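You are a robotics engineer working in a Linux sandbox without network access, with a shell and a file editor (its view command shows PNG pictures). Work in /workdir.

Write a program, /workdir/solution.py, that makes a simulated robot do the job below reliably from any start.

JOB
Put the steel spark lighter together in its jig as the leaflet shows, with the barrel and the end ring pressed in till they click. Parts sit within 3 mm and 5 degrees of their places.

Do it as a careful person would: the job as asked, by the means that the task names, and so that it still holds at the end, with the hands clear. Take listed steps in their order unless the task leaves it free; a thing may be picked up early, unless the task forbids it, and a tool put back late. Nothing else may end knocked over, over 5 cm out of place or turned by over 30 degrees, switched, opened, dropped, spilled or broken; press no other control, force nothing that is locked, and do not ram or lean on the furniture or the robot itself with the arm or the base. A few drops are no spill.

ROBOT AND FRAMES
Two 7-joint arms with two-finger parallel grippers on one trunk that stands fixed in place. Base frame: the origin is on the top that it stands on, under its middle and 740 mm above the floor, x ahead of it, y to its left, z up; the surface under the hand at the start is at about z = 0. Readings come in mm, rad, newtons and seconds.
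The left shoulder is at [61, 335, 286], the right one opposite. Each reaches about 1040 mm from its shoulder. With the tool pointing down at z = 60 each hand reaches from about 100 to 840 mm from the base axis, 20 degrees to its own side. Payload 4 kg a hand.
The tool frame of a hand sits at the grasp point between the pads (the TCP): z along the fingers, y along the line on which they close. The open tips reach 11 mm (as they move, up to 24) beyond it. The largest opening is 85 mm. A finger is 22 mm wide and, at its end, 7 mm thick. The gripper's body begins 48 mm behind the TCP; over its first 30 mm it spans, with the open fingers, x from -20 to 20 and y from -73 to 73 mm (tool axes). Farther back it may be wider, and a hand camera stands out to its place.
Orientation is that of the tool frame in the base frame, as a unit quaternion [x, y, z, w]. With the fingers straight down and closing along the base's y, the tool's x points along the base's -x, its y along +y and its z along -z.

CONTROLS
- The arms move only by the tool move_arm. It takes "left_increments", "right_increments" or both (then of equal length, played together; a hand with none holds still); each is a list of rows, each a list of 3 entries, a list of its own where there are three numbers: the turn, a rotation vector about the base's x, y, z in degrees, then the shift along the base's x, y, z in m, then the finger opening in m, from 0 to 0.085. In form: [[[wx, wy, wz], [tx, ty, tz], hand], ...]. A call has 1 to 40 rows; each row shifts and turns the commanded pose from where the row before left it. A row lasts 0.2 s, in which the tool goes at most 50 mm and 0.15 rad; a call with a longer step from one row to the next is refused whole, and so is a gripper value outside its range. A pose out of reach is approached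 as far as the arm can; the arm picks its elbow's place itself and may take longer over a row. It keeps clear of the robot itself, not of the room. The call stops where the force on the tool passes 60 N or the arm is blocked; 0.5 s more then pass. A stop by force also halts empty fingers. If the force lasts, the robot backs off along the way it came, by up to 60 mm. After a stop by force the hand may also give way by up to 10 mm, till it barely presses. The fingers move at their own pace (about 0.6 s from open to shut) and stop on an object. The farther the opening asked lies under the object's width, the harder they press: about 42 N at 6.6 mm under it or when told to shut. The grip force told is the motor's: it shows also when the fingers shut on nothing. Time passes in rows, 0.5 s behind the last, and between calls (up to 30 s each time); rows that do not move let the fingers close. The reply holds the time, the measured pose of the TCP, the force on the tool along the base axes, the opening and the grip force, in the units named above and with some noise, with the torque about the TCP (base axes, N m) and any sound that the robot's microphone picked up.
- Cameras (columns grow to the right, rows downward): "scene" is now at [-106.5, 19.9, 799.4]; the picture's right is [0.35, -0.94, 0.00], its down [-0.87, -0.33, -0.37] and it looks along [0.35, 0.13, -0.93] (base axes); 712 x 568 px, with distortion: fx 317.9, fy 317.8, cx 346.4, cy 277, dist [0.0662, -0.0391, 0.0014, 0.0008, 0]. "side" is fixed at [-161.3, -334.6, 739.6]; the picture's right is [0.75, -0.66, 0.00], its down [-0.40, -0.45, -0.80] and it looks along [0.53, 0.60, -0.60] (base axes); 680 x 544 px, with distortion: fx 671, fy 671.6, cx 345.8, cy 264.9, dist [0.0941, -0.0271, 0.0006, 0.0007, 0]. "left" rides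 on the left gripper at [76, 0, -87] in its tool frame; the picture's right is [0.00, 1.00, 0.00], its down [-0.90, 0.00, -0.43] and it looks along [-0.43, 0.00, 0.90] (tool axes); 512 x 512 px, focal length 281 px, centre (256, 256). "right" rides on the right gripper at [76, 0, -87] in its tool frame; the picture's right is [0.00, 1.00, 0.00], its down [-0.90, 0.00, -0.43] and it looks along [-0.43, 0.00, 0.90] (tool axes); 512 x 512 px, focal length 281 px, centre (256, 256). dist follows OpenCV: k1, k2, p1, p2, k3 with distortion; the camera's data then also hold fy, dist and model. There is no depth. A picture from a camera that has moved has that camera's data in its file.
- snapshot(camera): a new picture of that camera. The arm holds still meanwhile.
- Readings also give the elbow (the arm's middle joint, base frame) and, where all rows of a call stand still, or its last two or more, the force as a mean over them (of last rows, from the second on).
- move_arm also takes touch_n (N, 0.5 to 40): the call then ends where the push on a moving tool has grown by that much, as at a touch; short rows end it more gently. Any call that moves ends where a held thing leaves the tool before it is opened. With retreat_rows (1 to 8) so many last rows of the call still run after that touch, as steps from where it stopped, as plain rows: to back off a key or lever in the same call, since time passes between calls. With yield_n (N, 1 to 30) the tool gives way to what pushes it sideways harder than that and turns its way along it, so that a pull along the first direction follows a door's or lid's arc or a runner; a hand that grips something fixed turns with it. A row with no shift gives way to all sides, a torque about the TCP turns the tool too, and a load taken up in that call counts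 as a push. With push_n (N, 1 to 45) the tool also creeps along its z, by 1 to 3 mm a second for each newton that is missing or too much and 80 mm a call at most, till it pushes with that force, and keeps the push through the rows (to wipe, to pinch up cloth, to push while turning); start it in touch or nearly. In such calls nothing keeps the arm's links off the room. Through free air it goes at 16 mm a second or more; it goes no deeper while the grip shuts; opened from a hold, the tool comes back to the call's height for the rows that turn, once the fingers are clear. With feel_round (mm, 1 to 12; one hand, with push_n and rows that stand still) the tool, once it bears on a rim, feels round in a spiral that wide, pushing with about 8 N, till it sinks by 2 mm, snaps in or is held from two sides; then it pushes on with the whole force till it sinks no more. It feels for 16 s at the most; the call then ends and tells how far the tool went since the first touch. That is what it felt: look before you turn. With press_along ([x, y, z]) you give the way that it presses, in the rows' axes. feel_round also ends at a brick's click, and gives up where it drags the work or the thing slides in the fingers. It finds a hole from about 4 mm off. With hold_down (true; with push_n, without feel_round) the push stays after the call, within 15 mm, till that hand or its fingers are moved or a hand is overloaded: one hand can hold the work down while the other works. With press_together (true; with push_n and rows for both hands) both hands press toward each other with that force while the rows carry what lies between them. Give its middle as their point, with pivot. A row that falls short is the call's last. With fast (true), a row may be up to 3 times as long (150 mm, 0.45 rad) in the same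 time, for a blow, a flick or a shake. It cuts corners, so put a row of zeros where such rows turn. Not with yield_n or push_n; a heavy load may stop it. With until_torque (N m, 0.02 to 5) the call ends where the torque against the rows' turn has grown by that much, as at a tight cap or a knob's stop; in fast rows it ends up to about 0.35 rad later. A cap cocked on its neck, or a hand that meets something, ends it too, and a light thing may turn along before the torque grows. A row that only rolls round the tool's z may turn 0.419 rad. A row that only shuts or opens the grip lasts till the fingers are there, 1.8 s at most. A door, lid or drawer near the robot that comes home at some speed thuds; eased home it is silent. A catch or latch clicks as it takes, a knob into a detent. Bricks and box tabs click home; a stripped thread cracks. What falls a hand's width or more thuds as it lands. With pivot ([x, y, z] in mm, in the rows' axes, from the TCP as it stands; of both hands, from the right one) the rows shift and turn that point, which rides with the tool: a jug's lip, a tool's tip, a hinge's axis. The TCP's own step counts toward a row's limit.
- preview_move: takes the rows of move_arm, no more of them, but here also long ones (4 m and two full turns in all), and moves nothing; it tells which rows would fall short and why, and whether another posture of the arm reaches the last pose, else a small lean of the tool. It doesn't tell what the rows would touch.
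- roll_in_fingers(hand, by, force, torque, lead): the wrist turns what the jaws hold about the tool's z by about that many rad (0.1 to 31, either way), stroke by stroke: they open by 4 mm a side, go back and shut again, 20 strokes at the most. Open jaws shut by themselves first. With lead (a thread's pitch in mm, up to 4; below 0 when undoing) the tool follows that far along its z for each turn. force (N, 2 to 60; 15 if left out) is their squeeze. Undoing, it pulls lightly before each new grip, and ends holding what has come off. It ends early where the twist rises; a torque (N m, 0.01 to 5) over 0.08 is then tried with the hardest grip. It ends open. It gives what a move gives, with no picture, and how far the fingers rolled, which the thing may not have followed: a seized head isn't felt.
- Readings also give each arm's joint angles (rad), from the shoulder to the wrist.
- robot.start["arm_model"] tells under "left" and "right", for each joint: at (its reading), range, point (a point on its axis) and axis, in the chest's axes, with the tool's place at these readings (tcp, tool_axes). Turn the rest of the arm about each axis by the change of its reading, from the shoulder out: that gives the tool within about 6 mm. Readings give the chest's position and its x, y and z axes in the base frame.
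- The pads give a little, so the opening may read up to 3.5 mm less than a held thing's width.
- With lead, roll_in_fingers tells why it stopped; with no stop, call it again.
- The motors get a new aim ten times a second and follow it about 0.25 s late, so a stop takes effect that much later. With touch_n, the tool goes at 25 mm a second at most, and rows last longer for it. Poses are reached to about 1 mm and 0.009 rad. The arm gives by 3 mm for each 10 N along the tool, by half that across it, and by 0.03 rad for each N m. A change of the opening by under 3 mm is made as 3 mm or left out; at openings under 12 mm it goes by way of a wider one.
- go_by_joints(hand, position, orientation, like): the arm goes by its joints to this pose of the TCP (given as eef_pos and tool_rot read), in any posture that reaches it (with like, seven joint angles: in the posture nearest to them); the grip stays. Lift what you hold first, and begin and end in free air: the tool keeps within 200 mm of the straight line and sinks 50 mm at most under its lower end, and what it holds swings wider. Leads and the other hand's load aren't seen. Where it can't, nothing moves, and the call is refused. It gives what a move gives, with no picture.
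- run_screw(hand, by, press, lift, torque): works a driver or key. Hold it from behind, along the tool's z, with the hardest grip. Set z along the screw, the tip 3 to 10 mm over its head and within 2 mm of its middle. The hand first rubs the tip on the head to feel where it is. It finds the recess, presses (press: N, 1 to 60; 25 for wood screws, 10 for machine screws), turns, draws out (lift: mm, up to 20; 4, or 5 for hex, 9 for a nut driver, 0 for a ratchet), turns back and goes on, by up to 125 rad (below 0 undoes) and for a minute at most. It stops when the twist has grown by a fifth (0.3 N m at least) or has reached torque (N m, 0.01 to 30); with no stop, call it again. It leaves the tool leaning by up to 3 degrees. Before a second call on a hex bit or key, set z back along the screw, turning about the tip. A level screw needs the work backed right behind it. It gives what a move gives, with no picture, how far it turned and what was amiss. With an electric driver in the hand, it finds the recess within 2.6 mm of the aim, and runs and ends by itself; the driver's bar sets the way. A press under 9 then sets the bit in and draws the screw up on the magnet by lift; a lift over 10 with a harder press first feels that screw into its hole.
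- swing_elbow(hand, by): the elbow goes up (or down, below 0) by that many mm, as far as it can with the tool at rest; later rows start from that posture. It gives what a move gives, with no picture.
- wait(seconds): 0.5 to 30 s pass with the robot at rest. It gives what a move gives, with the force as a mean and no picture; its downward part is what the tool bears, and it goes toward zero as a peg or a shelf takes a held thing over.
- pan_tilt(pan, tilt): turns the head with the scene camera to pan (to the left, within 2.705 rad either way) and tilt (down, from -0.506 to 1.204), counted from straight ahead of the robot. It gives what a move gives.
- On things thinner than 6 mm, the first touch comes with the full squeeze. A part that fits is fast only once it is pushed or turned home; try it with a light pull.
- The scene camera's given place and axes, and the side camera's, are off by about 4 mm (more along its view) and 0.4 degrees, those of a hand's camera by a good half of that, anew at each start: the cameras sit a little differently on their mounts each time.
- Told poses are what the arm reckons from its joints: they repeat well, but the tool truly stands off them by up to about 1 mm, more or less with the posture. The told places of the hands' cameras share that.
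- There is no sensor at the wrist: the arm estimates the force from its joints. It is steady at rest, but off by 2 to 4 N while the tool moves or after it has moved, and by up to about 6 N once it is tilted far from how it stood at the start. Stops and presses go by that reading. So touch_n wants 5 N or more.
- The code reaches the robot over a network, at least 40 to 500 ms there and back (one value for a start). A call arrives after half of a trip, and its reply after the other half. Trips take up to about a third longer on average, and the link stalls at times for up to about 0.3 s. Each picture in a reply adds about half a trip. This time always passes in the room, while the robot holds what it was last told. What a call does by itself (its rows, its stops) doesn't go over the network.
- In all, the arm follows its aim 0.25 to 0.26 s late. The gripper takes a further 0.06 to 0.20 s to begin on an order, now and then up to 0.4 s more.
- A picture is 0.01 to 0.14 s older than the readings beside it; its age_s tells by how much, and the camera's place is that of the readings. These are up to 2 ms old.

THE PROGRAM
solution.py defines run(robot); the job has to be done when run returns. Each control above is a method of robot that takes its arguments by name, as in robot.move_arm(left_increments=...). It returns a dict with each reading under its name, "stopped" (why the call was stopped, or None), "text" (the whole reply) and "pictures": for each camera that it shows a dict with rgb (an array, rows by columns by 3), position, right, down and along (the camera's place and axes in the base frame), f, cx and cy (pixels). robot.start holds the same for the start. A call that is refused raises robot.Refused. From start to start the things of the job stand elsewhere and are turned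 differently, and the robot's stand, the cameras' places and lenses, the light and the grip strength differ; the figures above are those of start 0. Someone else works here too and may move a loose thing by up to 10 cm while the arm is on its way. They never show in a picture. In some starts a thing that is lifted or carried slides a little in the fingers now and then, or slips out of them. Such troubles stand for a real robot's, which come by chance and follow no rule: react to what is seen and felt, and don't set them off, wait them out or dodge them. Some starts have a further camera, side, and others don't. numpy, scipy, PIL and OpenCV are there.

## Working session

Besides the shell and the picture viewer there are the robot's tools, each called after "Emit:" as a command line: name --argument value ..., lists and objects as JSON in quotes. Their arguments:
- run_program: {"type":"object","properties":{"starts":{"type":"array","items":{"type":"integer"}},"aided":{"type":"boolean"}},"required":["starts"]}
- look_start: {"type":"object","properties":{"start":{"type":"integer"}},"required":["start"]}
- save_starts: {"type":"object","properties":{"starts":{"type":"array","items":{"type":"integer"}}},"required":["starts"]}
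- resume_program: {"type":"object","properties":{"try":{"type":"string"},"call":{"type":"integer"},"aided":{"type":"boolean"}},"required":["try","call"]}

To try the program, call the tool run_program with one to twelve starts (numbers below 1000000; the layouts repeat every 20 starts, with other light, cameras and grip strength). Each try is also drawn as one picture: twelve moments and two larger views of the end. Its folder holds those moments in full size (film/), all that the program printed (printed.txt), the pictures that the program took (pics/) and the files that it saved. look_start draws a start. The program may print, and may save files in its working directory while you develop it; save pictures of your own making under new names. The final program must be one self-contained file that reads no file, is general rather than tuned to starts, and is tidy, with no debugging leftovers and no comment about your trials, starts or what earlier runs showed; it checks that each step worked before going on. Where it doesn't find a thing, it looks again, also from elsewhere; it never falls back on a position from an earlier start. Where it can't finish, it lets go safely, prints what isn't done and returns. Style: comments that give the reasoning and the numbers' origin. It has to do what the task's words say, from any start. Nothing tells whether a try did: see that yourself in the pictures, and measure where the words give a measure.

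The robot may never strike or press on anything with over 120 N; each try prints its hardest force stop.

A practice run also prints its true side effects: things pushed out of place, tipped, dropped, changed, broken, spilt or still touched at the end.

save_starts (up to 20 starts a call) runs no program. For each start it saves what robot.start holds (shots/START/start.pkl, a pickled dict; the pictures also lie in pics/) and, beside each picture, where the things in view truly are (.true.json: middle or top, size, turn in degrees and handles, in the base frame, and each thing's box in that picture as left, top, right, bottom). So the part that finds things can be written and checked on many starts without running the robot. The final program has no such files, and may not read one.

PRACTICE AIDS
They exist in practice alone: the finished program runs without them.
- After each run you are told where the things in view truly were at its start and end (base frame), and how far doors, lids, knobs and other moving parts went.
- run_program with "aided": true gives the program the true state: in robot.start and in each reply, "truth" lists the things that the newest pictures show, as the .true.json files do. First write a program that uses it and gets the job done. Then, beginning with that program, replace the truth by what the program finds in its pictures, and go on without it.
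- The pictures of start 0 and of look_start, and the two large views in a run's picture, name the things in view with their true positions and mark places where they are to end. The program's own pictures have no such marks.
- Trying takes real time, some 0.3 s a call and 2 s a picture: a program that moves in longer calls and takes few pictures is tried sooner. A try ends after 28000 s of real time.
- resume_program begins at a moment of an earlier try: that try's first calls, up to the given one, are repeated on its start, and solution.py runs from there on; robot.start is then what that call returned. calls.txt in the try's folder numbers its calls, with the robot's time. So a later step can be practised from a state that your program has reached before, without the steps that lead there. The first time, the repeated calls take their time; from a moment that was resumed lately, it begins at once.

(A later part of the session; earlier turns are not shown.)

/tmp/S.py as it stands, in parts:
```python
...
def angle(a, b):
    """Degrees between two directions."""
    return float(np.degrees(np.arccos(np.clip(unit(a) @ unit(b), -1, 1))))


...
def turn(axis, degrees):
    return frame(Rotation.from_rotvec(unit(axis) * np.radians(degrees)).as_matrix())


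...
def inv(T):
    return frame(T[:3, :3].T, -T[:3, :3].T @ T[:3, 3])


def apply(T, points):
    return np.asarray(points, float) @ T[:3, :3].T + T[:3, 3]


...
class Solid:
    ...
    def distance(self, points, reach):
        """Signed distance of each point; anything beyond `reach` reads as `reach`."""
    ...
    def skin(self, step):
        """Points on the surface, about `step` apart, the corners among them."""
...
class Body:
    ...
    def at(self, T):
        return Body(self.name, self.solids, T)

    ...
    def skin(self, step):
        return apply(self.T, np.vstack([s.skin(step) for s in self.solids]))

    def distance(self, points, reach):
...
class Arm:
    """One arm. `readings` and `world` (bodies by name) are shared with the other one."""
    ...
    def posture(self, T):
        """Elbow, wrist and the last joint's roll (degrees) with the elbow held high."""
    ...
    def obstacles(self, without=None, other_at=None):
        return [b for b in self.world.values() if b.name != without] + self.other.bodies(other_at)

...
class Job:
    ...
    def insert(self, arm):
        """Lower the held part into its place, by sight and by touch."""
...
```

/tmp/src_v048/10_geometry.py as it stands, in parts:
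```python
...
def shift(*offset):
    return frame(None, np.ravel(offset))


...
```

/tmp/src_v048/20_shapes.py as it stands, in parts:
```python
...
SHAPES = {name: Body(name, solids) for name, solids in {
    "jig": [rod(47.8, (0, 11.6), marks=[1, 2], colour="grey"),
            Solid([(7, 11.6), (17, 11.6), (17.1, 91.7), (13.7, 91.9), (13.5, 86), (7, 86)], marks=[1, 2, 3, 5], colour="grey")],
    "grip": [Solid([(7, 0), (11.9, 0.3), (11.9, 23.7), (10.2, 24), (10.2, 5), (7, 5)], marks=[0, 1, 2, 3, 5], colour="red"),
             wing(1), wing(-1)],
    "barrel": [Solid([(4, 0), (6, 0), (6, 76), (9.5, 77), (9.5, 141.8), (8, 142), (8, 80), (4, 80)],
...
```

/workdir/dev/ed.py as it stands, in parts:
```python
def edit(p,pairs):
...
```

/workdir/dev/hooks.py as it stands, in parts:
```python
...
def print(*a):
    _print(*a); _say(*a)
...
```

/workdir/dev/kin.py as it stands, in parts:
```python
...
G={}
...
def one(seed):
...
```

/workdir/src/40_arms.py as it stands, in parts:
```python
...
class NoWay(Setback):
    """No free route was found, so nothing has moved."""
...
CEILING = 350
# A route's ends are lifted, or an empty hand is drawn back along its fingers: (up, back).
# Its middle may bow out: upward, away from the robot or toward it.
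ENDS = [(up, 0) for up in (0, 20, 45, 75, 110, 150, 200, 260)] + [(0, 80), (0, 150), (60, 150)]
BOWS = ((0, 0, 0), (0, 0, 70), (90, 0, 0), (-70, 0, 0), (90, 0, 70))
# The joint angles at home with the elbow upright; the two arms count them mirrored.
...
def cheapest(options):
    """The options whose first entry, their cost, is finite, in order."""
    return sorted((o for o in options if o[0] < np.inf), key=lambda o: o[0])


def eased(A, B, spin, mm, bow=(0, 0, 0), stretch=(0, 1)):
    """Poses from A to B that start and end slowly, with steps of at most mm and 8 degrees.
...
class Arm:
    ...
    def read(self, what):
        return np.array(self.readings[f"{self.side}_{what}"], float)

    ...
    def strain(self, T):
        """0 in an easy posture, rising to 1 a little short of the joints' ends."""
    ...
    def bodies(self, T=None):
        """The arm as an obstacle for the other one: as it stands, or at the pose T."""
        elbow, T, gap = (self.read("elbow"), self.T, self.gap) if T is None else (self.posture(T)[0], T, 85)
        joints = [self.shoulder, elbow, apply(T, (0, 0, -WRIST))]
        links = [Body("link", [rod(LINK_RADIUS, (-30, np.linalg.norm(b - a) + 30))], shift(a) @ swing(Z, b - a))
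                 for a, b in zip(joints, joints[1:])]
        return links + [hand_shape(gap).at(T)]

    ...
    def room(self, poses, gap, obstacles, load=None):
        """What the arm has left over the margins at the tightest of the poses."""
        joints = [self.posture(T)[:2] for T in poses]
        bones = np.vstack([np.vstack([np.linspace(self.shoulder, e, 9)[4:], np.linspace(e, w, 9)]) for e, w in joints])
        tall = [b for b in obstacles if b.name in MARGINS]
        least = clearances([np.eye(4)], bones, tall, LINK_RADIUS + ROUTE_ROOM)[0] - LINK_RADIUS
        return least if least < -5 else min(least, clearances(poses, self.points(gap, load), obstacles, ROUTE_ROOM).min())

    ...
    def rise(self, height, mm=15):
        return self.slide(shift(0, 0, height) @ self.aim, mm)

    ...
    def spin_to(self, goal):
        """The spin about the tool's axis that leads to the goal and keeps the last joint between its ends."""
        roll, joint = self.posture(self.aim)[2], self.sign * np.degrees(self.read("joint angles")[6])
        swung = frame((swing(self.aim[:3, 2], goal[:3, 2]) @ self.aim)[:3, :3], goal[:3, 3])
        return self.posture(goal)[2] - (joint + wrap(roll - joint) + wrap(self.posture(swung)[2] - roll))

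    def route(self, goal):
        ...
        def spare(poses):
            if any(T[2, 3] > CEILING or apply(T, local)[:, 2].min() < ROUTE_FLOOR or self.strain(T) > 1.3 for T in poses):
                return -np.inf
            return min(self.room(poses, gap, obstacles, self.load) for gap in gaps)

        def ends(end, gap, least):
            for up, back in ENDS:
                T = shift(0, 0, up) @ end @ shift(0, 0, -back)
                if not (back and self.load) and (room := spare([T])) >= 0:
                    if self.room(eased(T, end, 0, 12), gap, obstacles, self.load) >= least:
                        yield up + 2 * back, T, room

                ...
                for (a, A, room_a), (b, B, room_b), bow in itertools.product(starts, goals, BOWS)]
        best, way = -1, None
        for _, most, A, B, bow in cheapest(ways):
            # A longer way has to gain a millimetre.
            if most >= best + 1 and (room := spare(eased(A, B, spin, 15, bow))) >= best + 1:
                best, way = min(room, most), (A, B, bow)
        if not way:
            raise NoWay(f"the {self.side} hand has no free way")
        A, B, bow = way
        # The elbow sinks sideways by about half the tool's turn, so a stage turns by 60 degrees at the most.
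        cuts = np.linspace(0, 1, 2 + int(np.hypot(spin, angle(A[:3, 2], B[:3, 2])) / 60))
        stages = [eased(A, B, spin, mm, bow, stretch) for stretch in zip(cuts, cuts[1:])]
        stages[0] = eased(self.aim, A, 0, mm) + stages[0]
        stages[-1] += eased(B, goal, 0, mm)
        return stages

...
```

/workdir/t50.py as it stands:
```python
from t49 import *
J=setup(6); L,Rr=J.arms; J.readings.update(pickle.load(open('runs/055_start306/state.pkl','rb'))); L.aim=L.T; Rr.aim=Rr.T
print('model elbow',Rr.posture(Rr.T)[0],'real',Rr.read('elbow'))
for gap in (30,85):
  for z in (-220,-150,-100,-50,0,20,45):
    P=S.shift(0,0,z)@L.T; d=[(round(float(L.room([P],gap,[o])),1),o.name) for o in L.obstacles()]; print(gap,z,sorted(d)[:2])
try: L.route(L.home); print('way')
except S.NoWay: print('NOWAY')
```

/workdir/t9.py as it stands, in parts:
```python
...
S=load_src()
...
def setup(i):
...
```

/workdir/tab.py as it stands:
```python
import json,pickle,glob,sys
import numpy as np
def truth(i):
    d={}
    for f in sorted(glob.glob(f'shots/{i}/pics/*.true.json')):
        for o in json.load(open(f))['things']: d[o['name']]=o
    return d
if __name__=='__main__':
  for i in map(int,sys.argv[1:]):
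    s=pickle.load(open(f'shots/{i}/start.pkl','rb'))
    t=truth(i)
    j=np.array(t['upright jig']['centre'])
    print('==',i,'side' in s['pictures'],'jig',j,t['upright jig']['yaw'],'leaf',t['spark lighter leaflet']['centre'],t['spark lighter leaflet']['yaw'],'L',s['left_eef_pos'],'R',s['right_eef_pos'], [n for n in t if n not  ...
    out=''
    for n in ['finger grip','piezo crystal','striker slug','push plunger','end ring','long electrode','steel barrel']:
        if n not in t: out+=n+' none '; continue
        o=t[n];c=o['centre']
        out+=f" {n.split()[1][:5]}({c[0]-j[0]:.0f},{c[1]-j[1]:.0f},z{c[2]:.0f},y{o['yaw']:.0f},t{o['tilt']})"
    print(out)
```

```bash
cd /workdir && cat > e70.py <<'EOF'
from dev.ed import edit
edit('src/40_arms.py',[
('''# A route's ends are lifted, or an empty hand is drawn back along its fingers: (up, back).
# Its middle may bow out: upward, away from the robot or toward it.
ENDS = [(up, 0) for up in (0, 20, 45, 75, 110, 150, 200, 260)] + [(0, 80), (0, 150), (60, 150)]
''','''# A route's ends are lifted, or an empty hand is drawn back along its fingers: (step, back).
# A hand that is hemmed in from above first steps aside or down.
# The route's middle may bow out: upward, away from the robot or toward it.
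ENDS = [(up * Z, 0) for up in (0, 20, 45, 75, 110, 150, 200, 260)] + [(0 * Z, 80), (0 * Z, 150), (60 * Z, 150)]
ESCAPES = [(mm * way, 0) for mm in (60, 130) for way in (X, -X, Y, -Y, -Z)]
'''),
(('''        def ends(end, gap, least):''','''        A, B, bow = way
'''),'''        def ends(end, gap, least, steps):
            for step, back in steps:
                T = shift(step) @ end @ shift(0, 0, -back)
                if not (back and self.load) and (room := spare([T])) >= 0:
                    if self.room(eased(T, end, 0, 12), gap, obstacles, self.load) >= least:
                        yield np.linalg.norm(step) + 2 * back, T, room

        # A hand that starts within a margin may leave it, but mustn't go deeper.
        least = min(0, self.room([self.aim], self.gap, obstacles, self.load) - 1)
        goals = list(ends(goal, self.gap if self.load else self.opening, 0, ENDS))
        best, way = -1, None
        for steps in (ENDS, ESCAPES):
            pairs = itertools.product(ends(self.aim, self.gap, least, steps), goals, BOWS)
            for _, most, A, B, bow in cheapest((a + b + 4 * np.linalg.norm(bow), min(room_a, room_b), A, B, bow)
                                               for (a, A, room_a), (b, B, room_b), bow in pairs):
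                # A longer way has to gain a millimetre.
                if most >= best + 1 and (room := spare(eased(A, B, spin, 15, bow))) >= best + 1:
                    best, way = min(room, most), (A, B, bow)
            if way:
                break
        else:
            raise NoWay(f"the {self.side} hand has no free way")
        A, B, bow = way
'''),
])
EOF
cat dev/ed.py; grep -n "^X, Y, Z\|^def shift" -A4 src/10_geometry.py
```

```text
def edit(p,pairs):
    s=open(p).read()
    for a,b in pairs:
        if isinstance(a,tuple):
            i=s.index(a[0]); j=s.index(a[1],i); s=s[:i]+b+s[j:]
        else:
            assert s.count(a)==1,(s.count(a),a); s=s.replace(a,b)
    open(p,'w').write(s)
20:X, Y, Z = np.eye(3)
21-
22-
23-# --------------------------------------------------------------------------
24-# Frames (4 x 4 matrices, mm) and solids
--
44:def shift(*offset):
45-    return frame(None, np.ravel(offset))
46-
47-
48-def turn(axis, degrees):
```

```bash
cd /workdir && python3 - <<'EOF'
s=open('e70.py').read()
s=s.replace('''            raise NoWay(f"the {self.side} hand has no free way")
        A, B, bow = way
\'\'\'),''','''            raise NoWay(f"the {self.side} hand has no free way")
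\'\'\'),''')
s+='''
edit('src/60_job.py',[
(("            # The longest part needs the hand at 300 mm","            arm.rise(max(lifts"),
"""            # The longest part needs the hand at 300 mm to be clear of the jig. Far out the arm
            # can't get as high, and nearer by the trunk or the other arm may be in the way.
            robot = arm.other.bodies() + [self.world["robot"]]
            lifts = [z for z in range(0, int(300 - arm.T[2, 3]), 10)
                     if arm.strain(T := shift(0, 0, z) @ arm.T) < 1.1 and arm.room([T], arm.gap, robot) >= 3]
"""),
])
'''
open('e70.py','w').write(s)
EOF
PYTHONPATH=. python3 e70.py && cat src/*.py > solution.py && python3 -m py_compile solution.py && awk 'length>130' src/*.py; cat mk.sh; head -20 t29.py; head -12 t49.py; sed -n '/def route/,/return stages/p' src/40_arms.py
```

```text
#!/bin/sh
# mk.sh [verbosity] [extra hooks]: dev build
V=${1:-1}; [ $# -gt 0 ] && shift
cat src/*.py dev/rec.py dev/hooks.py "$@" | sed "s/^VERB = 1/VERB = $V/" > solution.py && python -m py_compile solution.py
"""random drop poses: t29.py seed n [names]"""
from t9 import *
import itertools,os
def dropped(J,n,rng):
    w=J.world; b=w[n]; sh=S.SHAPES[n]
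    others=[o for k,o in w.items() if k not in (n,'table')]
    for _ in range(200):
        mode=rng.choice(['lie','lie','lie','stand','flip'] if n not in S.RACKED else ['lie'])
        if mode=='flip' and n not in('ring','grip'): continue
        h=rng.uniform(0,360); R=S.turn(S.Z,h)@{'lie':S.turn(S.X,90),'stand':np.eye(4),'flip':S.turn(S.X,180)}[mode]
        p=b.middle+np.r_[rng.normal(0,25,2),0]
        def at(p):
            o=sh.at(R); g=S.ground(w,p); return sh.at(S.shift(p[0]-o.middle[0],p[1]-o.middle[1],g-o.corners[:,2].min())@R)
        def hit(o): sk=o.skin(3); return min(q.distance(sk,1).min() for q in others)<-0.05
        o=at(p)
        if hit(o) or o.middle[2]>45: continue
        if mode=='lie':
            d=S.unit(np.cross(o.axis,S.Z))
            for k in range(int(rng.uniform(0,80))):
                o2=at(o.middle+d)
from t9 import *
def hand(f):
    p=json.load(open(f)); C=S.frame(np.column_stack([p[k] for k in('right','down','along')]),p['position'])
    M=S.frame(S.Rotation.from_matrix(np.column_stack([(0,1,0),(-.9026,0,-.4305),(-.4305,0,.9026)])).as_matrix(),S.LENS)
    T=C@S.inv(M); return S.frame(S.Rotation.from_matrix(T[:3,:3]).as_matrix(),T[:3,3])
def put(a,T,gap=85):
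    a.readings[a.side+'_eef_pos']=T[:3,3].copy(); a.readings[a.side+'_tool_rot']=S.Rotation.from_matrix(T[:3,:3]).as_quat()
    a.readings[a.side+'_elbow']=a.posture(T)[0]; a.readings[a.side+'_finger_gap']=gap; a.aim=T; a.opening=gap
    j=list(a.readings[a.side+'_joint angles']); j[6]=a.sign*np.radians(a.posture(T)[2]); a.readings[a.side+'_joint angles']=j
if __name__=='__main__':
    J=setup(6); L,Rr=J.arms; put(Rr,Rr.home); T=hand('runs/053_start306/pics/189_left.json'); print(T)
    for z in range(0,231,20):
    def route(self, goal):
        """The stages of the shortest free way: straight out, across (bowed if need be) and straight in."""
        spin, obstacles = self.spin_to(goal), self.obstacles()
        # Empty fingers change their gap on the way.
        gaps = {self.gap} if self.load else {self.gap, self.opening}
        local, mm = self.points(min(gaps), self.load), 25 if self.load else 45

        def spare(poses):
            if any(T[2, 3] > CEILING or apply(T, local)[:, 2].min() < ROUTE_FLOOR or self.strain(T) > 1.3 for T in poses):
                return -np.inf
            return min(self.room(poses, gap, obstacles, self.load) for gap in gaps)

        def ends(end, gap, least, steps):
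            for step, back in steps:
                T = shift(step) @ end @ shift(0, 0, -back)
                if not (back and self.load) and (room := spare([T])) >= 0:
                    if self.room(eased(T, end, 0, 12), gap, obstacles, self.load) >= least:
                        yield np.linalg.norm(step) + 2 * back, T, room

        # A hand that starts within a margin may leave it, but mustn't go deeper.
        least = min(0, self.room([self.aim], self.gap, obstacles, self.load) - 1)
        goals = list(ends(goal, self.gap if self.load else self.opening, 0, ENDS))
        best, way = -1, None
        for steps in (ENDS, ESCAPES):
            pairs = itertools.product(ends(self.aim, self.gap, least, steps), goals, BOWS)
            for _, most, A, B, bow in cheapest((a + b + 4 * np.linalg.norm(bow), min(room_a, room_b), A, B, bow)
                                               for (a, A, room_a), (b, B, room_b), bow in pairs):
                # A longer way has to gain a millimetre.
                if most >= best + 1 and (room := spare(eased(A, B, spin, 15, bow))) >= best + 1:
                    best, way = min(room, most), (A, B, bow)
            if way:
                break
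        else:
            raise NoWay(f"the {self.side} hand has no free way")
        A, B, bow = way
        # The elbow sinks sideways by about half the tool's turn, so a stage turns by 60 degrees at the most.
        cuts = np.linspace(0, 1, 2 + int(np.hypot(spin, angle(A[:3, 2], B[:3, 2])) / 60))
        stages = [eased(A, B, spin, mm, bow, stretch) for stretch in zip(cuts, cuts[1:])]
        stages[0] = eased(self.aim, A, 0, mm) + stages[0]
        stages[-1] += eased(B, goal, 0, mm)
        return stages
```

```bash
cd /workdir && export OMP_NUM_THREADS=1 && head -8 t9.py && python3 t50.py 2>&1 | tail -3; (SEEDS="6 26 46 7 8 9 66 86" timeout 540 python3 dev/kin.py > k1.log 2>&1 &) ; SEEDS="0 20 21 22 23 24 25 27 28 29 30 31 32" timeout 540 python3 dev/kin.py > k2.log 2>&1; cat k1.log k2.log
```

```text
from dev.ut import *
import time,sys
S=load_src()
from tab import truth
from multiprocessing import Pool
KEY={'finger grip':'grip','long electrode':'electrode','piezo crystal':'crystal','striker slug':'slug','push plunger':'plunger','steel barrel':'barrel','end ring':'ring'}
class Rb: pass
def setup(i):
85 20 [(-5.3, 'link'), (7.5, 'link')]
85 45 [(-7.5, 'link'), (-7.0, 'link')]
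way
6 ok t36 c195 move grip@[197.  68.  23.]
26 ok t43 c202 move crystal@[ 187. -204.   20.]; move crystal@[ 162. -276.   20.]
46 ok t41 c219 slip barrel@[ 236. -118.   32.]/90; move slug@[ 354. -283.   18.]
7 ok t26 c188 
8 ok t35 c198 move crystal@[288. 178.  20.]; move ring@[218. -25.   6.]
9 ok t39 c220 move grip@[294.  60.  23.]; slip grip@[412. -25.  34.]/90; move ring@[ 251. -173.   17.]
66 ok t37 c204 move plunger@[ 252. -457.   26.]; move plunger@[ 263. -533.   26.]
86 ok t47 c214 move crystal@[ 208. -272.   20.]; move crystal@[ 251. -295.   20.]; move slug@[ 264. -421.    7.]
0 ok t47 c247 move grip@[213. 349.  23.]; !grip: the right hand has no free way. x2; slip grip@[215. 307.  23.]/180; down; move plunger@[ 411. -158.   38.]
20 ok t108 c293 move grip@[196. 309.  23.]; slip grip@[258. 254.  23.]/90; down; slip grip@[243.  29.  23.]/180; down; slip grip@[234.   4.  23.]/0; move crystal@[256. 242.  20.]; move slug@[410. 162.  18.]
21 ok t34 c209 ROLL-195; ROLL-326; ROLL-396; ROLL-337; ROLL-280; ROLL-223; slip slug@[340. -72.  18.]/90; move plunger@[454. -51.  38.]
22 ok t29 c194 move crystal@[217.   0.  20.]
23 ok t63 c212 down; move crystal@[236. -65.  20.]; move plunger@[ 382. -214.   37.]
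24 ok t32 c222 move grip@[298. 137.  23.]; move grip@[270. 107.  23.]; move crystal@[231.  77.  20.]
25 ok t29 c186 move plunger@[ 354. -143.   38.]
27 ok t112 c257 slip plunger@[375. 165.  18.]/90; down; slip plunger@[240. 110.  29.]/90; down
28 ok t33 c181 move ring@[352. -51.  17.]
29 ok t44 c213 move plunger@[436. -75.  38.]; move ring@[214. -45.   6.]; move ring@[184. -87.   6.]
```

```bash
cd /workdir && export OMP_NUM_THREADS=1 && cat > t51.py <<'EOF'
import sys; sys.argv=['x']
sys.path.insert(0,'dev')
import kin, traceback
from kin import *
f=S.Arm.route
def route(a,goal):
    try: return f(a,goal)
    except S.NoWay:
        print('NOWAY',a.side,'from',a.aim[:3,3].round(0),'to',goal[:3,3].round(0),'axis',goal[:3,2].round(2),'strain %.2f'%a.strain(goal),[x.name for x in traceback.extract_stack()[-6:-1]])
        d=[(round(float(a.room([goal],a.opening,[o],a.load)),1),o.name) for o in a.obstacles()]; print('   ',sorted(d)[:3],'other',a.other.T[:3,3].round(0))
        raise
S.Arm.route=route
p=S.Arm.play
def play(a,poses,rest=0,**o):
    poses=list(poses); n=len(G['log']); T0=a.aim; r0=a.sign*np.degrees(a.read('joint angles')[6])
    r=p(a,poses,rest,**o)
    if any('ROLL' in x for x in G['log'][n:]):
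        print('ROLL',a.side,[x.name for x in traceback.extract_stack()[-7:-1]],round(r0),[(round(a.posture(T)[2]),round(S.angle(a.posture(T)[1]-a.posture(T)[0],T[:3,2]))) for T in poses[::3]])
    return r
S.Arm.play=play
for s in map(int,os.environ['SEEDS'].split()): one(s)
EOF
(SEEDS="0" python3 t51.py > k1.log 2>&1 &); SEEDS="21" python3 t51.py; sleep 20; cat k1.log
```

```text
ROLL right ['inspect', 'park', 'travel', '<genexpr>', 'g', 'follow'] -83 [(-86, 52), (-117, 47), (-160, 41), (165, 39)]
ROLL right ['inspect', 'park', 'travel', '<genexpr>', 'g', 'follow'] -195 [(158, 38), (107, 39), (59, 47), (34, 53)]
ROLL right ['inspect', 'park', 'travel', '<genexpr>', 'g', 'follow'] -326 [(30, 54), (4, 63), (-20, 72), (-36, 78)]
ROLL right ['carry_over', 'watch', 'travel', '<genexpr>', 'g', 'follow'] -396 [(-36, 74), (-21, 75), (1, 75), (20, 76)]
ROLL right ['carry_over', 'watch', 'travel', '<genexpr>', 'g', 'follow'] -337 [(25, 76), (45, 76), (66, 76), (80, 76)]
ROLL right ['carry_over', 'watch', 'travel', '<genexpr>', 'g', 'follow'] -280 [(83, 76), (102, 76), (123, 75), (137, 75)]
21 ok t37 c209 ROLL-195; ROLL-326; ROLL-396; ROLL-337; ROLL-280; ROLL-223; slip slug@[340. -72.  18.]/90; move plunger@[454. -51.  38.]
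NOWAY right from [212. 347.  65.] to [315. 118. 157.] axis [ 0.    0.17 -0.98] strain 0.00 ['persist', 'put_in', 'carry_over', 'travel', '<genexpr>']
    [(12.0, 'barrel'), (12.0, 'board'), (12.0, 'crystal')] other [340. 530. 310.]
NOWAY right from [212. 347.  65.] to [314. -30. 343.] axis [ 0.  0. -1.] strain 0.00 ['persist', 'survey', 'overview', 'travel', '<genexpr>']
    [(12.0, 'barrel'), (12.0, 'board'), (12.0, 'crystal')] other [340. 530. 310.]
0 ok t46 c247 move grip@[213. 349.  23.]; !grip: the right hand has no free way. x2; slip grip@[215. 307.  23.]/180; down; move plunger@[ 411. -158.   38.]
```

```bash
cd /workdir && export OMP_NUM_THREADS=1 && python3 -c "import numpy; print(numpy.__version__)" && cat > e71.py <<'EOF'
from dev.ed import edit
edit('src/40_arms.py',[
(('''        roll, joint = self.posture(self.aim)[2]''','''
    def route('''),'''        # Swinging the axis alone rolls that joint too, at times by more than half a turn.
        rolls = [self.posture(T)[2] for T in [self.aim] + eased(self.aim, goal, 0, 40)]
        joint = self.sign * np.degrees(self.read("joint angles")[6])
        return self.posture(goal)[2] - np.unwrap([joint] + rolls, period=360)[-1]
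'''),
])
EOF
PYTHONPATH=. python3 e71.py; sed -n '/def spin_to/,/def route/p' src/40_arms.py
cat >> t51.py <<'EOF'
EOF
python3 - <<'EOF'
s=open('t51.py').read()
s=s.replace("        raise\n","""        for z in (0,20,45,75,110,150,200):
            P=S.shift(0,0,z)@a.aim; print('      z',z,'strain %.2f'%a.strain(P),sorted((round(float(a.room([P],a.gap,[o],a.load)),1),o.name) for o in a.obstacles())[:2])
        raise
""")
open('t51.py','w').write(s)
EOF
(SEEDS="0" python3 t51.py > k1.log 2>&1 &); SEEDS="21" python3 t51.py; sleep 20; cat k1.log
```

```text
2.3.5
    def spin_to(self, goal):
        """The spin about the tool's axis that leads to the goal and keeps the last joint between its ends."""
        # Swinging the axis alone rolls that joint too, at times by more than half a turn.
        rolls = [self.posture(T)[2] for T in [self.aim] + eased(self.aim, goal, 0, 40)]
        joint = self.sign * np.degrees(self.read("joint angles")[6])
        return self.posture(goal)[2] - np.unwrap([joint] + rolls, period=360)[-1]

    def route(self, goal):
21 ok t40 c205 move crystal@[428.  45.  20.]; move slug@[ 289. -270.    7.]; move plunger@[ 379. -123.   38.]
NOWAY right from [212. 347.  65.] to [315. 118. 157.] axis [ 0.    0.17 -0.98] strain 0.00 ['persist', 'put_in', 'carry_over', 'travel', '<genexpr>']
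    [(12.0, 'barrel'), (12.0, 'board'), (12.0, 'crystal')] other [340. 530. 310.]
      z 0 strain 0.12 [(-0.3, 'robot'), (8.3, 'link')]
      z 20 strain 0.17 [(-0.3, 'robot'), (5.6, 'link')]
      z 45 strain 0.23 [(-0.3, 'robot'), (2.4, 'link')]
      z 75 strain 0.33 [(-1.6, 'link'), (-0.3, 'robot')]
      z 110 strain 0.48 [(-6.1, 'link'), (-0.3, 'robot')]
      z 150 strain 0.67 [(-11.4, 'link'), (-0.3, 'robot')]
      z 200 strain 0.96 [(-17.8, 'link'), (0.1, 'robot')]
NOWAY right from [212. 347.  65.] to [314. -30. 343.] axis [ 0.  0. -1.] strain 0.00 ['persist', 'survey', 'overview', 'travel', '<genexpr>']
    [(12.0, 'barrel'), (12.0, 'board'), (12.0, 'crystal')] other [340. 530. 310.]
      z 0 strain 0.12 [(-0.3, 'robot'), (8.1, 'link')]
      z 20 strain 0.17 [(-0.3, 'robot'), (5.5, 'link')]
      z 45 strain 0.23 [(-0.3, 'robot'), (2.2, 'link')]
      z 75 strain 0.33 [(-1.8, 'link'), (-0.3, 'robot')]
      z 110 strain 0.48 [(-6.4, 'link'), (-0.3, 'robot')]
      z 150 strain 0.67 [(-11.7, 'link'), (-0.3, 'robot')]
      z 200 strain 0.96 [(-18.3, 'link'), (0.1, 'robot')]
0 ok t44 c247 move grip@[213. 349.  23.]; !grip: the right hand has no free way. x2; slip grip@[215. 307.  23.]/180; down; move plunger@[ 411. -158.   38.]
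```

```bash
cd /workdir && export OMP_NUM_THREADS=1 && cat > e72.py <<'EOF'
from dev.ed import edit
edit('src/40_arms.py',[
('''# A hand that is hemmed in from above first steps aside or down.
''','''# A hand that is hemmed in from above starts with a step aside, level or rising, or down.
'''),
('''ESCAPES = [(mm * way, 0) for mm in (60, 130) for way in (X, -X, Y, -Y, -Z)]
''','''ESCAPES = [(mm * (way + rising * Z), 0) for mm in (60, 130) for way in (X, -X, Y, -Y) for rising in (0, 0.7)] + [(-90 * Z, 0)]
'''),
])
EOF
PYTHONPATH=. python3 e72.py; awk 'length>130' src/*.py; python3 t50.py | tail -1
(SEEDS="0 $(seq -s ' ' 100 109)" timeout 560 python3 t51.py > k1.log 2>&1 &); SEEDS="$(seq -s ' ' 110 121)" timeout 560 python3 t51.py > k2.log 2>&1; cat k1.log k2.log
```

```text
way
0 ok t37 c210 move grip@[213. 349.  23.]; move plunger@[415. -36.  38.]; move ring@[324. 199.  17.]
100 ok t28 c207 move grip@[255. 250.  23.]; move grip@[202. 287.  23.]; move grip@[198. 236.  23.]
101 ok t33 c187 move crystal@[458. -26.  20.]
102 ok t31 c203 move plunger@[448. 229.  26.]
103 ok t60 c197 down
104 ok t31 c220 move grip@[364. 250.  23.]; move grip@[335. 201.  23.]; move grip@[414. 146.  23.]
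105 ok t42 c222 move crystal@[ 198. -123.   20.]; slip crystal@[330.  74.  20.]/0; move slug@[ 384. -281.    7.]; move slug@[ 340. -318.    7.]
106 ok t36 c214 move crystal@[ 170. -163.   20.]; move crystal@[ 215. -143.   20.]; move plunger@[ 268. -333.   38.]
107 ok t27 c199 move crystal@[188.   3.  20.]
108 ok t33 c186 move grip@[192. 171.  12.]
NOWAY right from [321.  46. 168.] to [ 340. -530.  310.] axis [ 0.  0. -1.] strain 0.00 ['fetch', 'inspect', 'park', 'travel', '<genexpr>']
    [(12.0, 'barrel'), (12.0, 'board'), (12.0, 'crystal')] other [365. -30. 219.]
      z 0 strain 0.00 [(-2.5, 'link'), (12.0, 'barrel')]
      z 20 strain 0.00 [(-11.7, 'link'), (12.0, 'barrel')]
      z 45 strain 0.00 [(-23.1, 'link'), (12.0, 'barrel')]
      z 75 strain 0.21 [(-36.8, 'link'), (-7.5, 'hand')]
      z 110 strain 0.57 [(-52.6, 'link'), (-8.4, 'hand')]
      z 150 strain 1.00 [(-70.4, 'link'), (-18.7, 'link')]
      z 200 strain 1.57 [(-91.0, 'link'), (-50.3, 'link')]
109 ok t26 c185 
110 FAIL t300 c219 move crystal@[217. -16.   9.]; slip slug@[ 485. -239.    7.]/90; !slug: no grasp reaches the slug. x7
111 ok t26 c194 move plunger@[ 336. -124.   38.]; move plunger@[ 320. -194.   38.]
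NOWAY right from [321.  46. 168.] to [ 340. -530.  310.] axis [ 0.  0. -1.] strain 0.00 ['fetch', 'inspect', 'park', 'travel', '<genexpr>']
    [(12.0, 'barrel'), (12.0, 'board'), (12.0, 'crystal')] other [365. -30. 219.]
      z 0 strain 0.00 [(1.0, 'link'), (12.0, 'barrel')]
      z 20 strain 0.00 [(-6.9, 'link'), (12.0, 'barrel')]
      z 45 strain 0.00 [(-16.9, 'link'), (12.0, 'barrel')]
      z 75 strain 0.21 [(-29.1, 'link'), (-7.5, 'hand')]
      z 110 strain 0.57 [(-42.9, 'link'), (-8.4, 'hand')]
      z 150 strain 1.00 [(-58.3, 'link'), (-25.9, 'link')]
      z 200 strain 1.57 [(-77.9, 'link'), (-56.8, 'link')]
112 ok t28 c205 move crystal@[287. 158.  20.]; move crystal@[329. 183.  20.]
113 ok t31 c221 move grip@[303. 185.  23.]; move slug@[442. -34.   7.]
114 ok t25 c184 move crystal@[188. 216.  20.]
115 ok t37 c255 move crystal@[172.  31.   9.]; slip crystal@[172.  70.   7.]/90; slip crystal@[211.  62.   7.]/90; slip slug@[411. 107.  29.]/90
116 ok t25 c201 move grip@[278. 301.  23.]; move slug@[486.  94.   7.]
```

```bash
cd /workdir && export OMP_NUM_THREADS=1 && cat src/20_shapes.py && cat > t52.py <<'EOF'
from t9 import *
import pickle
seed=int(sys.argv[1]); name=sys.argv[2]
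W,R,placed,loads=pickle.load(open(f'/tmp/kin{seed}.pkl','rb'))
J=setup(seed%20)
for n in list(J.world):
    if n not in W: del J.world[n]
for n,T in W.items(): J.world[n]=S.SHAPES[n].at(T)
J.readings.update(R); J.placed=placed
b=J.world[name]; print(b.middle,b.axis,'in board',S.apply(S.inv(J.world['board'].T),b.middle),'in leaflet',S.apply(S.inv(J.world['leaflet'].T),b.middle))
for n,o in J.world.items():
    if n!=name: print(n,round(o.distance(b.skin(2),200).min(),1))
EOF
python3 t52.py 110 slug
```

```text
# --------------------------------------------------------------------------
# The kit and the robot. All sizes (mm) are measured in close hand-camera
# pictures. A part's origin is the middle of its foot, z runs up its axis.
# --------------------------------------------------------------------------

def wing(sign):
    outline = [(11.5, 12.1), (17, 15.8), (20.9, 16.3), (25.7, 16.3), (30.5, 13.8),
               (31.9, 15.3), (27.2, 21.2), (19.7, 23), (11.5, 23.3)]
    return Solid([(sign * x, z) for x, z in outline][::sign], (-5.1, 5.1),
                 marks=[5, 6] if sign > 0 else [3, 2], colour="red")


SHAPES = {name: Body(name, solids) for name, solids in {
    "jig": [rod(47.8, (0, 11.6), marks=[1, 2], colour="grey"),
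            Solid([(7, 11.6), (17, 11.6), (17.1, 91.7), (13.7, 91.9), (13.5, 86), (7, 86)], marks=[1, 2, 3, 5], colour="grey")],
    "grip": [Solid([(7, 0), (11.9, 0.3), (11.9, 23.7), (10.2, 24), (10.2, 5), (7, 5)], marks=[0, 1, 2, 3, 5], colour="red"),
             wing(1), wing(-1)],
    "barrel": [Solid([(4, 0), (6, 0), (6, 76), (9.5, 77), (9.5, 141.8), (8, 142), (8, 80), (4, 80)],
                     marks=[1, 3, 4, 5], colour="grey")],
    "electrode": [Solid([(0, 0), (0.7, 0), (0.7, 5), (3.5, 9), (3.5, 76), (0, 76)], marks=[], colour="grey"),
                  Solid([(0, 76), (7, 76.2), (7, 85.8), (2.8, 86), (0, 86)], marks=[1, 2, 3], colour="grey")],
    "crystal": [Solid([(0, 0), (4.4, 0), (6.9, 0.3), (6.9, 17.7), (4.4, 18), (0, 18)], marks=[1, 2, 3, 4], colour="yellow")],
    "slug": [Solid([(0, 0), (6.85, 0.3), (6.85, 13.7), (0, 14)], colour="black")],
    "plunger": [Solid([(0, 0), (6.9, 0.5), (6.9, 14.6), (5.2, 15), (5.2, 44.5), (0, 44.5)], marks=[1, 2]),
                Solid([(0, 44.5), (5.5, 44.5), (5.5, 49.7), (4.4, 51.9), (0, 53)], marks=[1, 3], colour="red")],
    "ring": [Solid([(10, 0), (12.35, 0.3), (12.35, 11.7), (5.8, 12), (5.8, 8), (10, 8)], marks=[0, 1, 2, 3], colour="black")],
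    # The board with its rack and its holder block; x points away from the robot.
    "board": [box((-120, 120), (-280, 280), (0, 11)),
              box((44.5, 80.5), (75.5, 180.5), (11, 56)),
              box((28, 64), (-223, -187), (11, 27))],
    # The leaflet stands like a tent; its origin is the middle of its front edge.
    "leaflet": [Solid([(0, 0), (193, 0), (96.5, 265)], (-210, 210))],
    # The wall is close behind the leaflet.
    "wall": [box((193, 600), (-2000, 2000), (0, 2000))],
    "table": [box((-2000, 2000), (-2000, 2000), (-100, 0))],
    # The head's mast with its foot plate, and the columns that the arms stand on.
    "robot": [Solid([(-110, 0), (80, 0), (80, 125), (20, 135), (-70, 860), (-200, 860)], (-45, 45)),
              box((5, 115), (275, 385), (0, 345)), box((5, 115), (-385, -275), (0, 345))],
}.items()}

DOWN = frame(np.diag([-1.0, 1.0, -1.0]))
LENS = np.array([76, 0, -87.0])


def fingertip(gap):
    """How far the tips reach beyond the TCP at that gap, as found by touching the table."""
    return float(np.interp(gap, [0, 14, 25, 45, 65, 85], [23.9, 24.4, 23.7, 22.1, 17.6, 11.1]))


@functools.lru_cache(None)
def hand_shape(gap):
    """The hand's envelope in the tool frame: fingers first, the camera last."""
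    t, g = fingertip(gap), gap / 2
    solids = [box((-x, x), (side * g, side * y), z) for x, y, z in [
        (11, g + 7.5, (t - 6, t)), (11, g + 14.5, (t - 36, t - 5)),
        (14, min(g + 36, 75), (t - 52, t - 36)), (18, 75, (-92, t - 50))] for side in (1, -1)]
    return Body("hand", solids + [
        box((-20, 20), (-42, 42), (-100, -48)), rod(40, (-340, -98)), box((-56, -31), (-32, 32), (-118, -80)),
        box((35, 80), (-48, 48), (-166, -135)), box((35, 99), (-12, 12), (-113, -80))])


@functools.lru_cache(None)
def hand_points(gap, steps=(1.8, 1.8, 5, 5) + (12,) * 9):
    """Points on the hand: close together on the fingertips, which go among the small parts."""
    return np.vstack([s.skin(step) for s, step in zip(hand_shape(gap).solids, steps)])


def finger_points(gap):
    return hand_points(gap, (2.5, 2.5, 8, 8))
[ 484.62 -240.28    7.1 ] [-0.65 -0.76  0.02] in board [ 129.62 -160.28    7.1 ] in leaflet [ -37.88 -144.28    7.1 ]
table 0.2
robot 200.0
jig 144.2
board 0.1
leaflet 29.0
wall 200.0
grip 194.3
plunger 8.6
barrel 186.7
ring 200.0
```

```bash
cd /workdir && export OMP_NUM_THREADS=1 && cat src/*.py > solution.py && python3 -m py_compile solution.py && cp solution.py dev/sol_v060.py && (SEEDS="$(seq -s ' ' 200 299)" PM=0.4 PS=0.05 nohup nice python3 dev/kin.py > k3.log 2>&1 &)
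```

```text
(no output)
```

Emit:
run_program --starts '[326,309]'

```text
start 326: the program ran to its end; ended at 717 s after 331 calls; force stops 0; side effects: none; picture: runs/056_start326/film.png
truly, at the start (base frame, mm): finger grip middle [144.0, 125.0, 23.0], turned -83.0 degrees; long electrode middle [318.0, 78.0, 54.0], turned -90.0 degrees; piezo crystal middle [143.0, -203.0, 20.0], turned 161.0 degrees; striker slug middle [322.0, -355.0, 18.0], turned -177.0 degrees; push plunger middle [262.0, -375.0, 26.0], turned -146.0 degrees; steel barrel middle [317.0, 18.0, 82.0], turned -90.0 degrees; end ring middle [163.0, -92.0, 17.0], turned -14.0 degrees; spark lighter leaflet middle [517.0, -150.0, 133.0], turned -90.0 degrees; upright jig middle [265.0, -80.0, 57.0], turned -90.0 degrees; spark lighter board middle [255.0, -80.0, 28.0], turned -90.0 degrees
truly, at the end (base frame, mm): finger grip middle [265.0, -81.0, 109.0], turned -89.0 degrees; long electrode middle [265.0, -81.0, 72.0], turned -127.0 degrees; piezo crystal middle [265.0, -81.0, 124.0], turned 86.0 degrees; striker slug middle [265.0, -81.0, 140.0], turned -160.0 degrees; push plunger middle [265.0, -81.0, 173.0], turned -88.0 degrees; steel barrel middle [265.0, -81.0, 96.0], turned -60.0 degrees; end ring middle [265.0, -81.0, 165.0], turned 1.0 degrees
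The lighter is put together, and the barrel and the ring have clicked.

start 309: the program ran to its end; ended at 707 s after 344 calls; force stops 0; side effects: none; picture: runs/056_start309/film.png
truly, at the start (base frame, mm): finger grip middle [243.0, 58.0, 23.0], turned -127.0 degrees; long electrode middle [418.0, 128.0, 54.0], turned -90.0 degrees; piezo crystal middle [467.0, 53.0, 20.0], turned 121.0 degrees; striker slug middle [438.0, -101.0, 18.0], turned 96.0 degrees; push plunger middle [455.0, -167.0, 37.0], turned 94.0 degrees; steel barrel middle [417.0, 68.0, 82.0], turned -90.0 degrees; end ring middle [255.0, -130.0, 17.0], turned 176.0 degrees; spark lighter leaflet middle [599.0, -34.0, 133.0], turned -87.0 degrees; upright jig middle [365.0, -30.0, 57.0], turned -90.0 degrees; spark lighter board middle [355.0, -30.0, 28.0], turned -90.0 degrees
truly, at the end (base frame, mm): finger grip middle [365.0, -30.0, 109.0], turned -89.0 degrees; long electrode middle [365.0, -30.0, 72.0], turned -84.0 degrees; piezo crystal middle [365.0, -29.0, 124.0], turned 103.0 degrees; striker slug middle [365.0, -29.0, 140.0], turned 74.0 degrees; push plunger middle [365.0, -31.0, 173.0], turned 126.0 degrees; steel barrel middle [365.0, -30.0, 96.0], turned -77.0 degrees; end ring middle [365.0, -30.0, 165.0], turned -168.0 degrees
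Setback with the crystal: the crystal is no longer where it was.
The lighter is put together, and the barrel and the ring have clicked.
```

```bash
cd /workdir && cmp solution.py <(cat src/*.py) && echo same; cat k3.log; pgrep -fa kin.py; ls runs | tail -4
```

```text
same
200 ok t34 c200 move crystal@[302. 239.  20.]; move ring@[201. 154.  17.]
201 ok t34 c210 move crystal@[466.  11.  20.]; move crystal@[445.  81.  20.]; move crystal@[377.  94.  20.]
202 ok t38 c235 move crystal@[289.  25.  20.]; move crystal@[236. -19.  20.]; move slug@[454. 170.   7.]; slip slug@[358. 116.  30.]/0
203 ok t63 c225 down; slip electrode@[293. 195.  18.]/90; move ring@[369. 186.  17.]
204 ok t35 c205 move crystal@[237. -35.  20.]; move crystal@[ 254. -111.   20.]
205 FAIL t383 c173 slip crystal@[439.  61.   7.]/90; !crystal: no grasp reaches the crystal. x7
206 ok t28 c185 
207 ok t47 c276 move grip@[211. 379.  23.]; move crystal@[153. 121.  20.]; slip crystal@[171. 114.  18.]/90; slip crystal@[246. 140.  32.]/0; move crystal@[166. 182.  20.]; slip plunger@[325.  87.  18.]/90
208 ok t31 c193 move crystal@[310. 269.  20.]; move plunger@[ 377. -147.   38.]
209 ok t28 c182 
054_start308
055_start306
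056_start309
056_start326
```

```bash
cd /workdir && export OMP_NUM_THREADS=1 && python3 t52.py 205 crystal; cat t29.py | sed -n 20,60p
```

```text
[439.64  61.92   7.62] [-0.54  0.84 -0.02] in board [134.64  41.92   7.62] in leaflet [-7.86 23.92  7.62]
table 0.6
robot 200.0
jig 75.1
board 4.1
leaflet -0.3
wall 190.4
grip 141.3
slug 200.0
plunger 200.0
barrel 118.1
ring 200.0
                o2=at(o.middle+d)
                if hit(o2) or o2.middle[2]>o.middle[2]+1:
                    if o2.middle[2]<o.middle[2]-1:
                        o2=at(o.middle+d*16)
                        if not hit(o2): o=o2; continue
                    break
                o=o2
        return o,mode
def job(a):
    seed,n=a; rng=np.random.default_rng(seed); i=int(rng.choice([k for k in range(20) if k not in (1,3,7,10)])); J=setup(i); w=J.world
    for m,st in S.STEPS.items():
        if m==n: break
        w.pop(m)
        if m not in S.HIDDEN: w[m]=S.SHAPES[m].at(J.seat(m,st.seat))
    b,mode=dropped(J,n,rng); w[n]=b; t=time.time(); A=J.arms
    l=S.apply(S.inv(w['leaflet'].T),b.middle)[0]; q=S.apply(S.inv(w['board'].T),b.middle)
    out=f'{seed} L{i} {n} {mode} h{S.heading(b.axis)%180:.0f} board {q.round(0)} leaf {l:.0f}:'
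    for rnd in range(4):
        b=w[n]
        for g,way in J.next_grasps(A,b):
            if g: break
        if not g: out+=' NONE'; break
        if not way: out+=f' direct({g.cost:.1f})'; break
        out+=f' {way.__name__}({g.cost:.1f},w{g.handle.width})'; del w[n]
        J.tried.append(g); g.arm.load=g.load; g.arm.handle=g.handle; T=J.best_rest(g.arm,[way]); g.arm.load=None
        o=g.load.at(T@g.load.T); o.T=S.shift(*rng.normal(0,1.5,2),0)@S.about(o.middle,S.turn(S.Z,rng.normal(0,3)))@o.T
        if n=='ring' and o.tilt>20 and way is S.lying: o.T=S.about(o.middle,S.swing(o.axis,o.axis*(1,1,0)))@o.T; o.T[2,3]+=11-o.corners[:,2].min()
        w[n]=o
    else: out+=' LOOP'
    return out+f' t{time.time()-t:.0f}'
if __name__=='__main__':
    s0,n=map(int,sys.argv[1:3]); names=sys.argv[3:] or list(S.STEPS)
    seeds=list(map(int,os.environ['SEEDS'].split())) if 'SEEDS' in os.environ else range(s0,s0+n)
    for k,s in enumerate(seeds): print(job((s,names[k%len(names)])),flush=True)
```

Emit:
run_program --starts '[310,311]'

```text
start 310: the program ran to its end; ended at 799 s after 397 calls; force stops 0; side effects: none; picture: runs/057_start310/film.png
truly, at the start (base frame, mm): finger grip middle [330.0, 115.0, 23.0], turned -5.0 degrees; long electrode middle [418.0, 78.0, 54.0], turned -90.0 degrees; piezo crystal middle [302.0, -4.0, 20.0], turned -138.0 degrees; striker slug middle [495.0, -299.0, 7.0], turned -22.0 degrees; push plunger middle [502.0, -215.0, 13.0], turned -70.0 degrees; steel barrel middle [417.0, 18.0, 82.0], turned -90.0 degrees; end ring middle [226.0, -210.0, 12.0], turned 153.0 degrees; spark lighter leaflet middle [619.0, -96.0, 133.0], turned -90.0 degrees; upright jig middle [365.0, -80.0, 57.0], turned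 -90.0 degrees; spark lighter board middle [355.0, -80.0, 28.0], turned -90.0 degrees
truly, at the end (base frame, mm): finger grip middle [365.0, -80.0, 109.0], turned 70.0 degrees; long electrode middle [365.0, -80.0, 72.0], turned -62.0 degrees; piezo crystal middle [365.0, -80.0, 124.0], turned -124.0 degrees; striker slug middle [365.0, -80.0, 140.0], turned -133.0 degrees; push plunger middle [365.0, -80.0, 173.0], turned -151.0 degrees; steel barrel middle [365.0, -80.0, 96.0], turned -81.0 degrees; end ring middle [365.0, -80.0, 165.0], turned -130.0 degrees
Setback with the barrel: the barrel slipped out of the fingers.
Setback with the plunger: the plunger slipped out of the fingers.
The lighter is put together, and the barrel and the ring have clicked.

start 311: the program ran to its end; ended at 609 s after 315 calls; force stops 0; side effects: none; picture: runs/057_start311/film.png
truly, at the start (base frame, mm): finger grip middle [244.0, -176.0, 23.0], turned -120.0 degrees; long electrode middle [418.0, 178.0, 54.0], turned -90.0 degrees; piezo crystal middle [329.0, 137.0, 20.0], turned -168.0 degrees; striker slug middle [431.0, -78.0, 18.0], turned 137.0 degrees; push plunger middle [384.0, -159.0, 37.0], turned 140.0 degrees; steel barrel middle [417.0, 118.0, 82.0], turned -90.0 degrees; end ring middle [264.0, -16.0, 17.0], turned 32.0 degrees; spark lighter leaflet middle [609.0, -14.0, 133.0], turned -90.0 degrees; upright jig middle [365.0, 20.0, 57.0], turned -90.0 degrees; spark lighter board middle [355.0, 20.0, 28.0], turned -90.0 degrees
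truly, at the end (base frame, mm): finger grip middle [365.0, 21.0, 109.0], turned -90.0 degrees; long electrode middle [365.0, 20.0, 72.0], turned -70.0 degrees; piezo crystal middle [365.0, 21.0, 124.0], turned -164.0 degrees; striker slug middle [365.0, 20.0, 140.0], turned 122.0 degrees; push plunger middle [366.0, 20.0, 173.0], turned -175.0 degrees; steel barrel middle [365.0, 21.0, 96.0], turned -76.0 degrees; end ring middle [365.0, 21.0, 165.0], turned 28.0 degrees
The lighter is put together, and the barrel and the ring have clicked.
```

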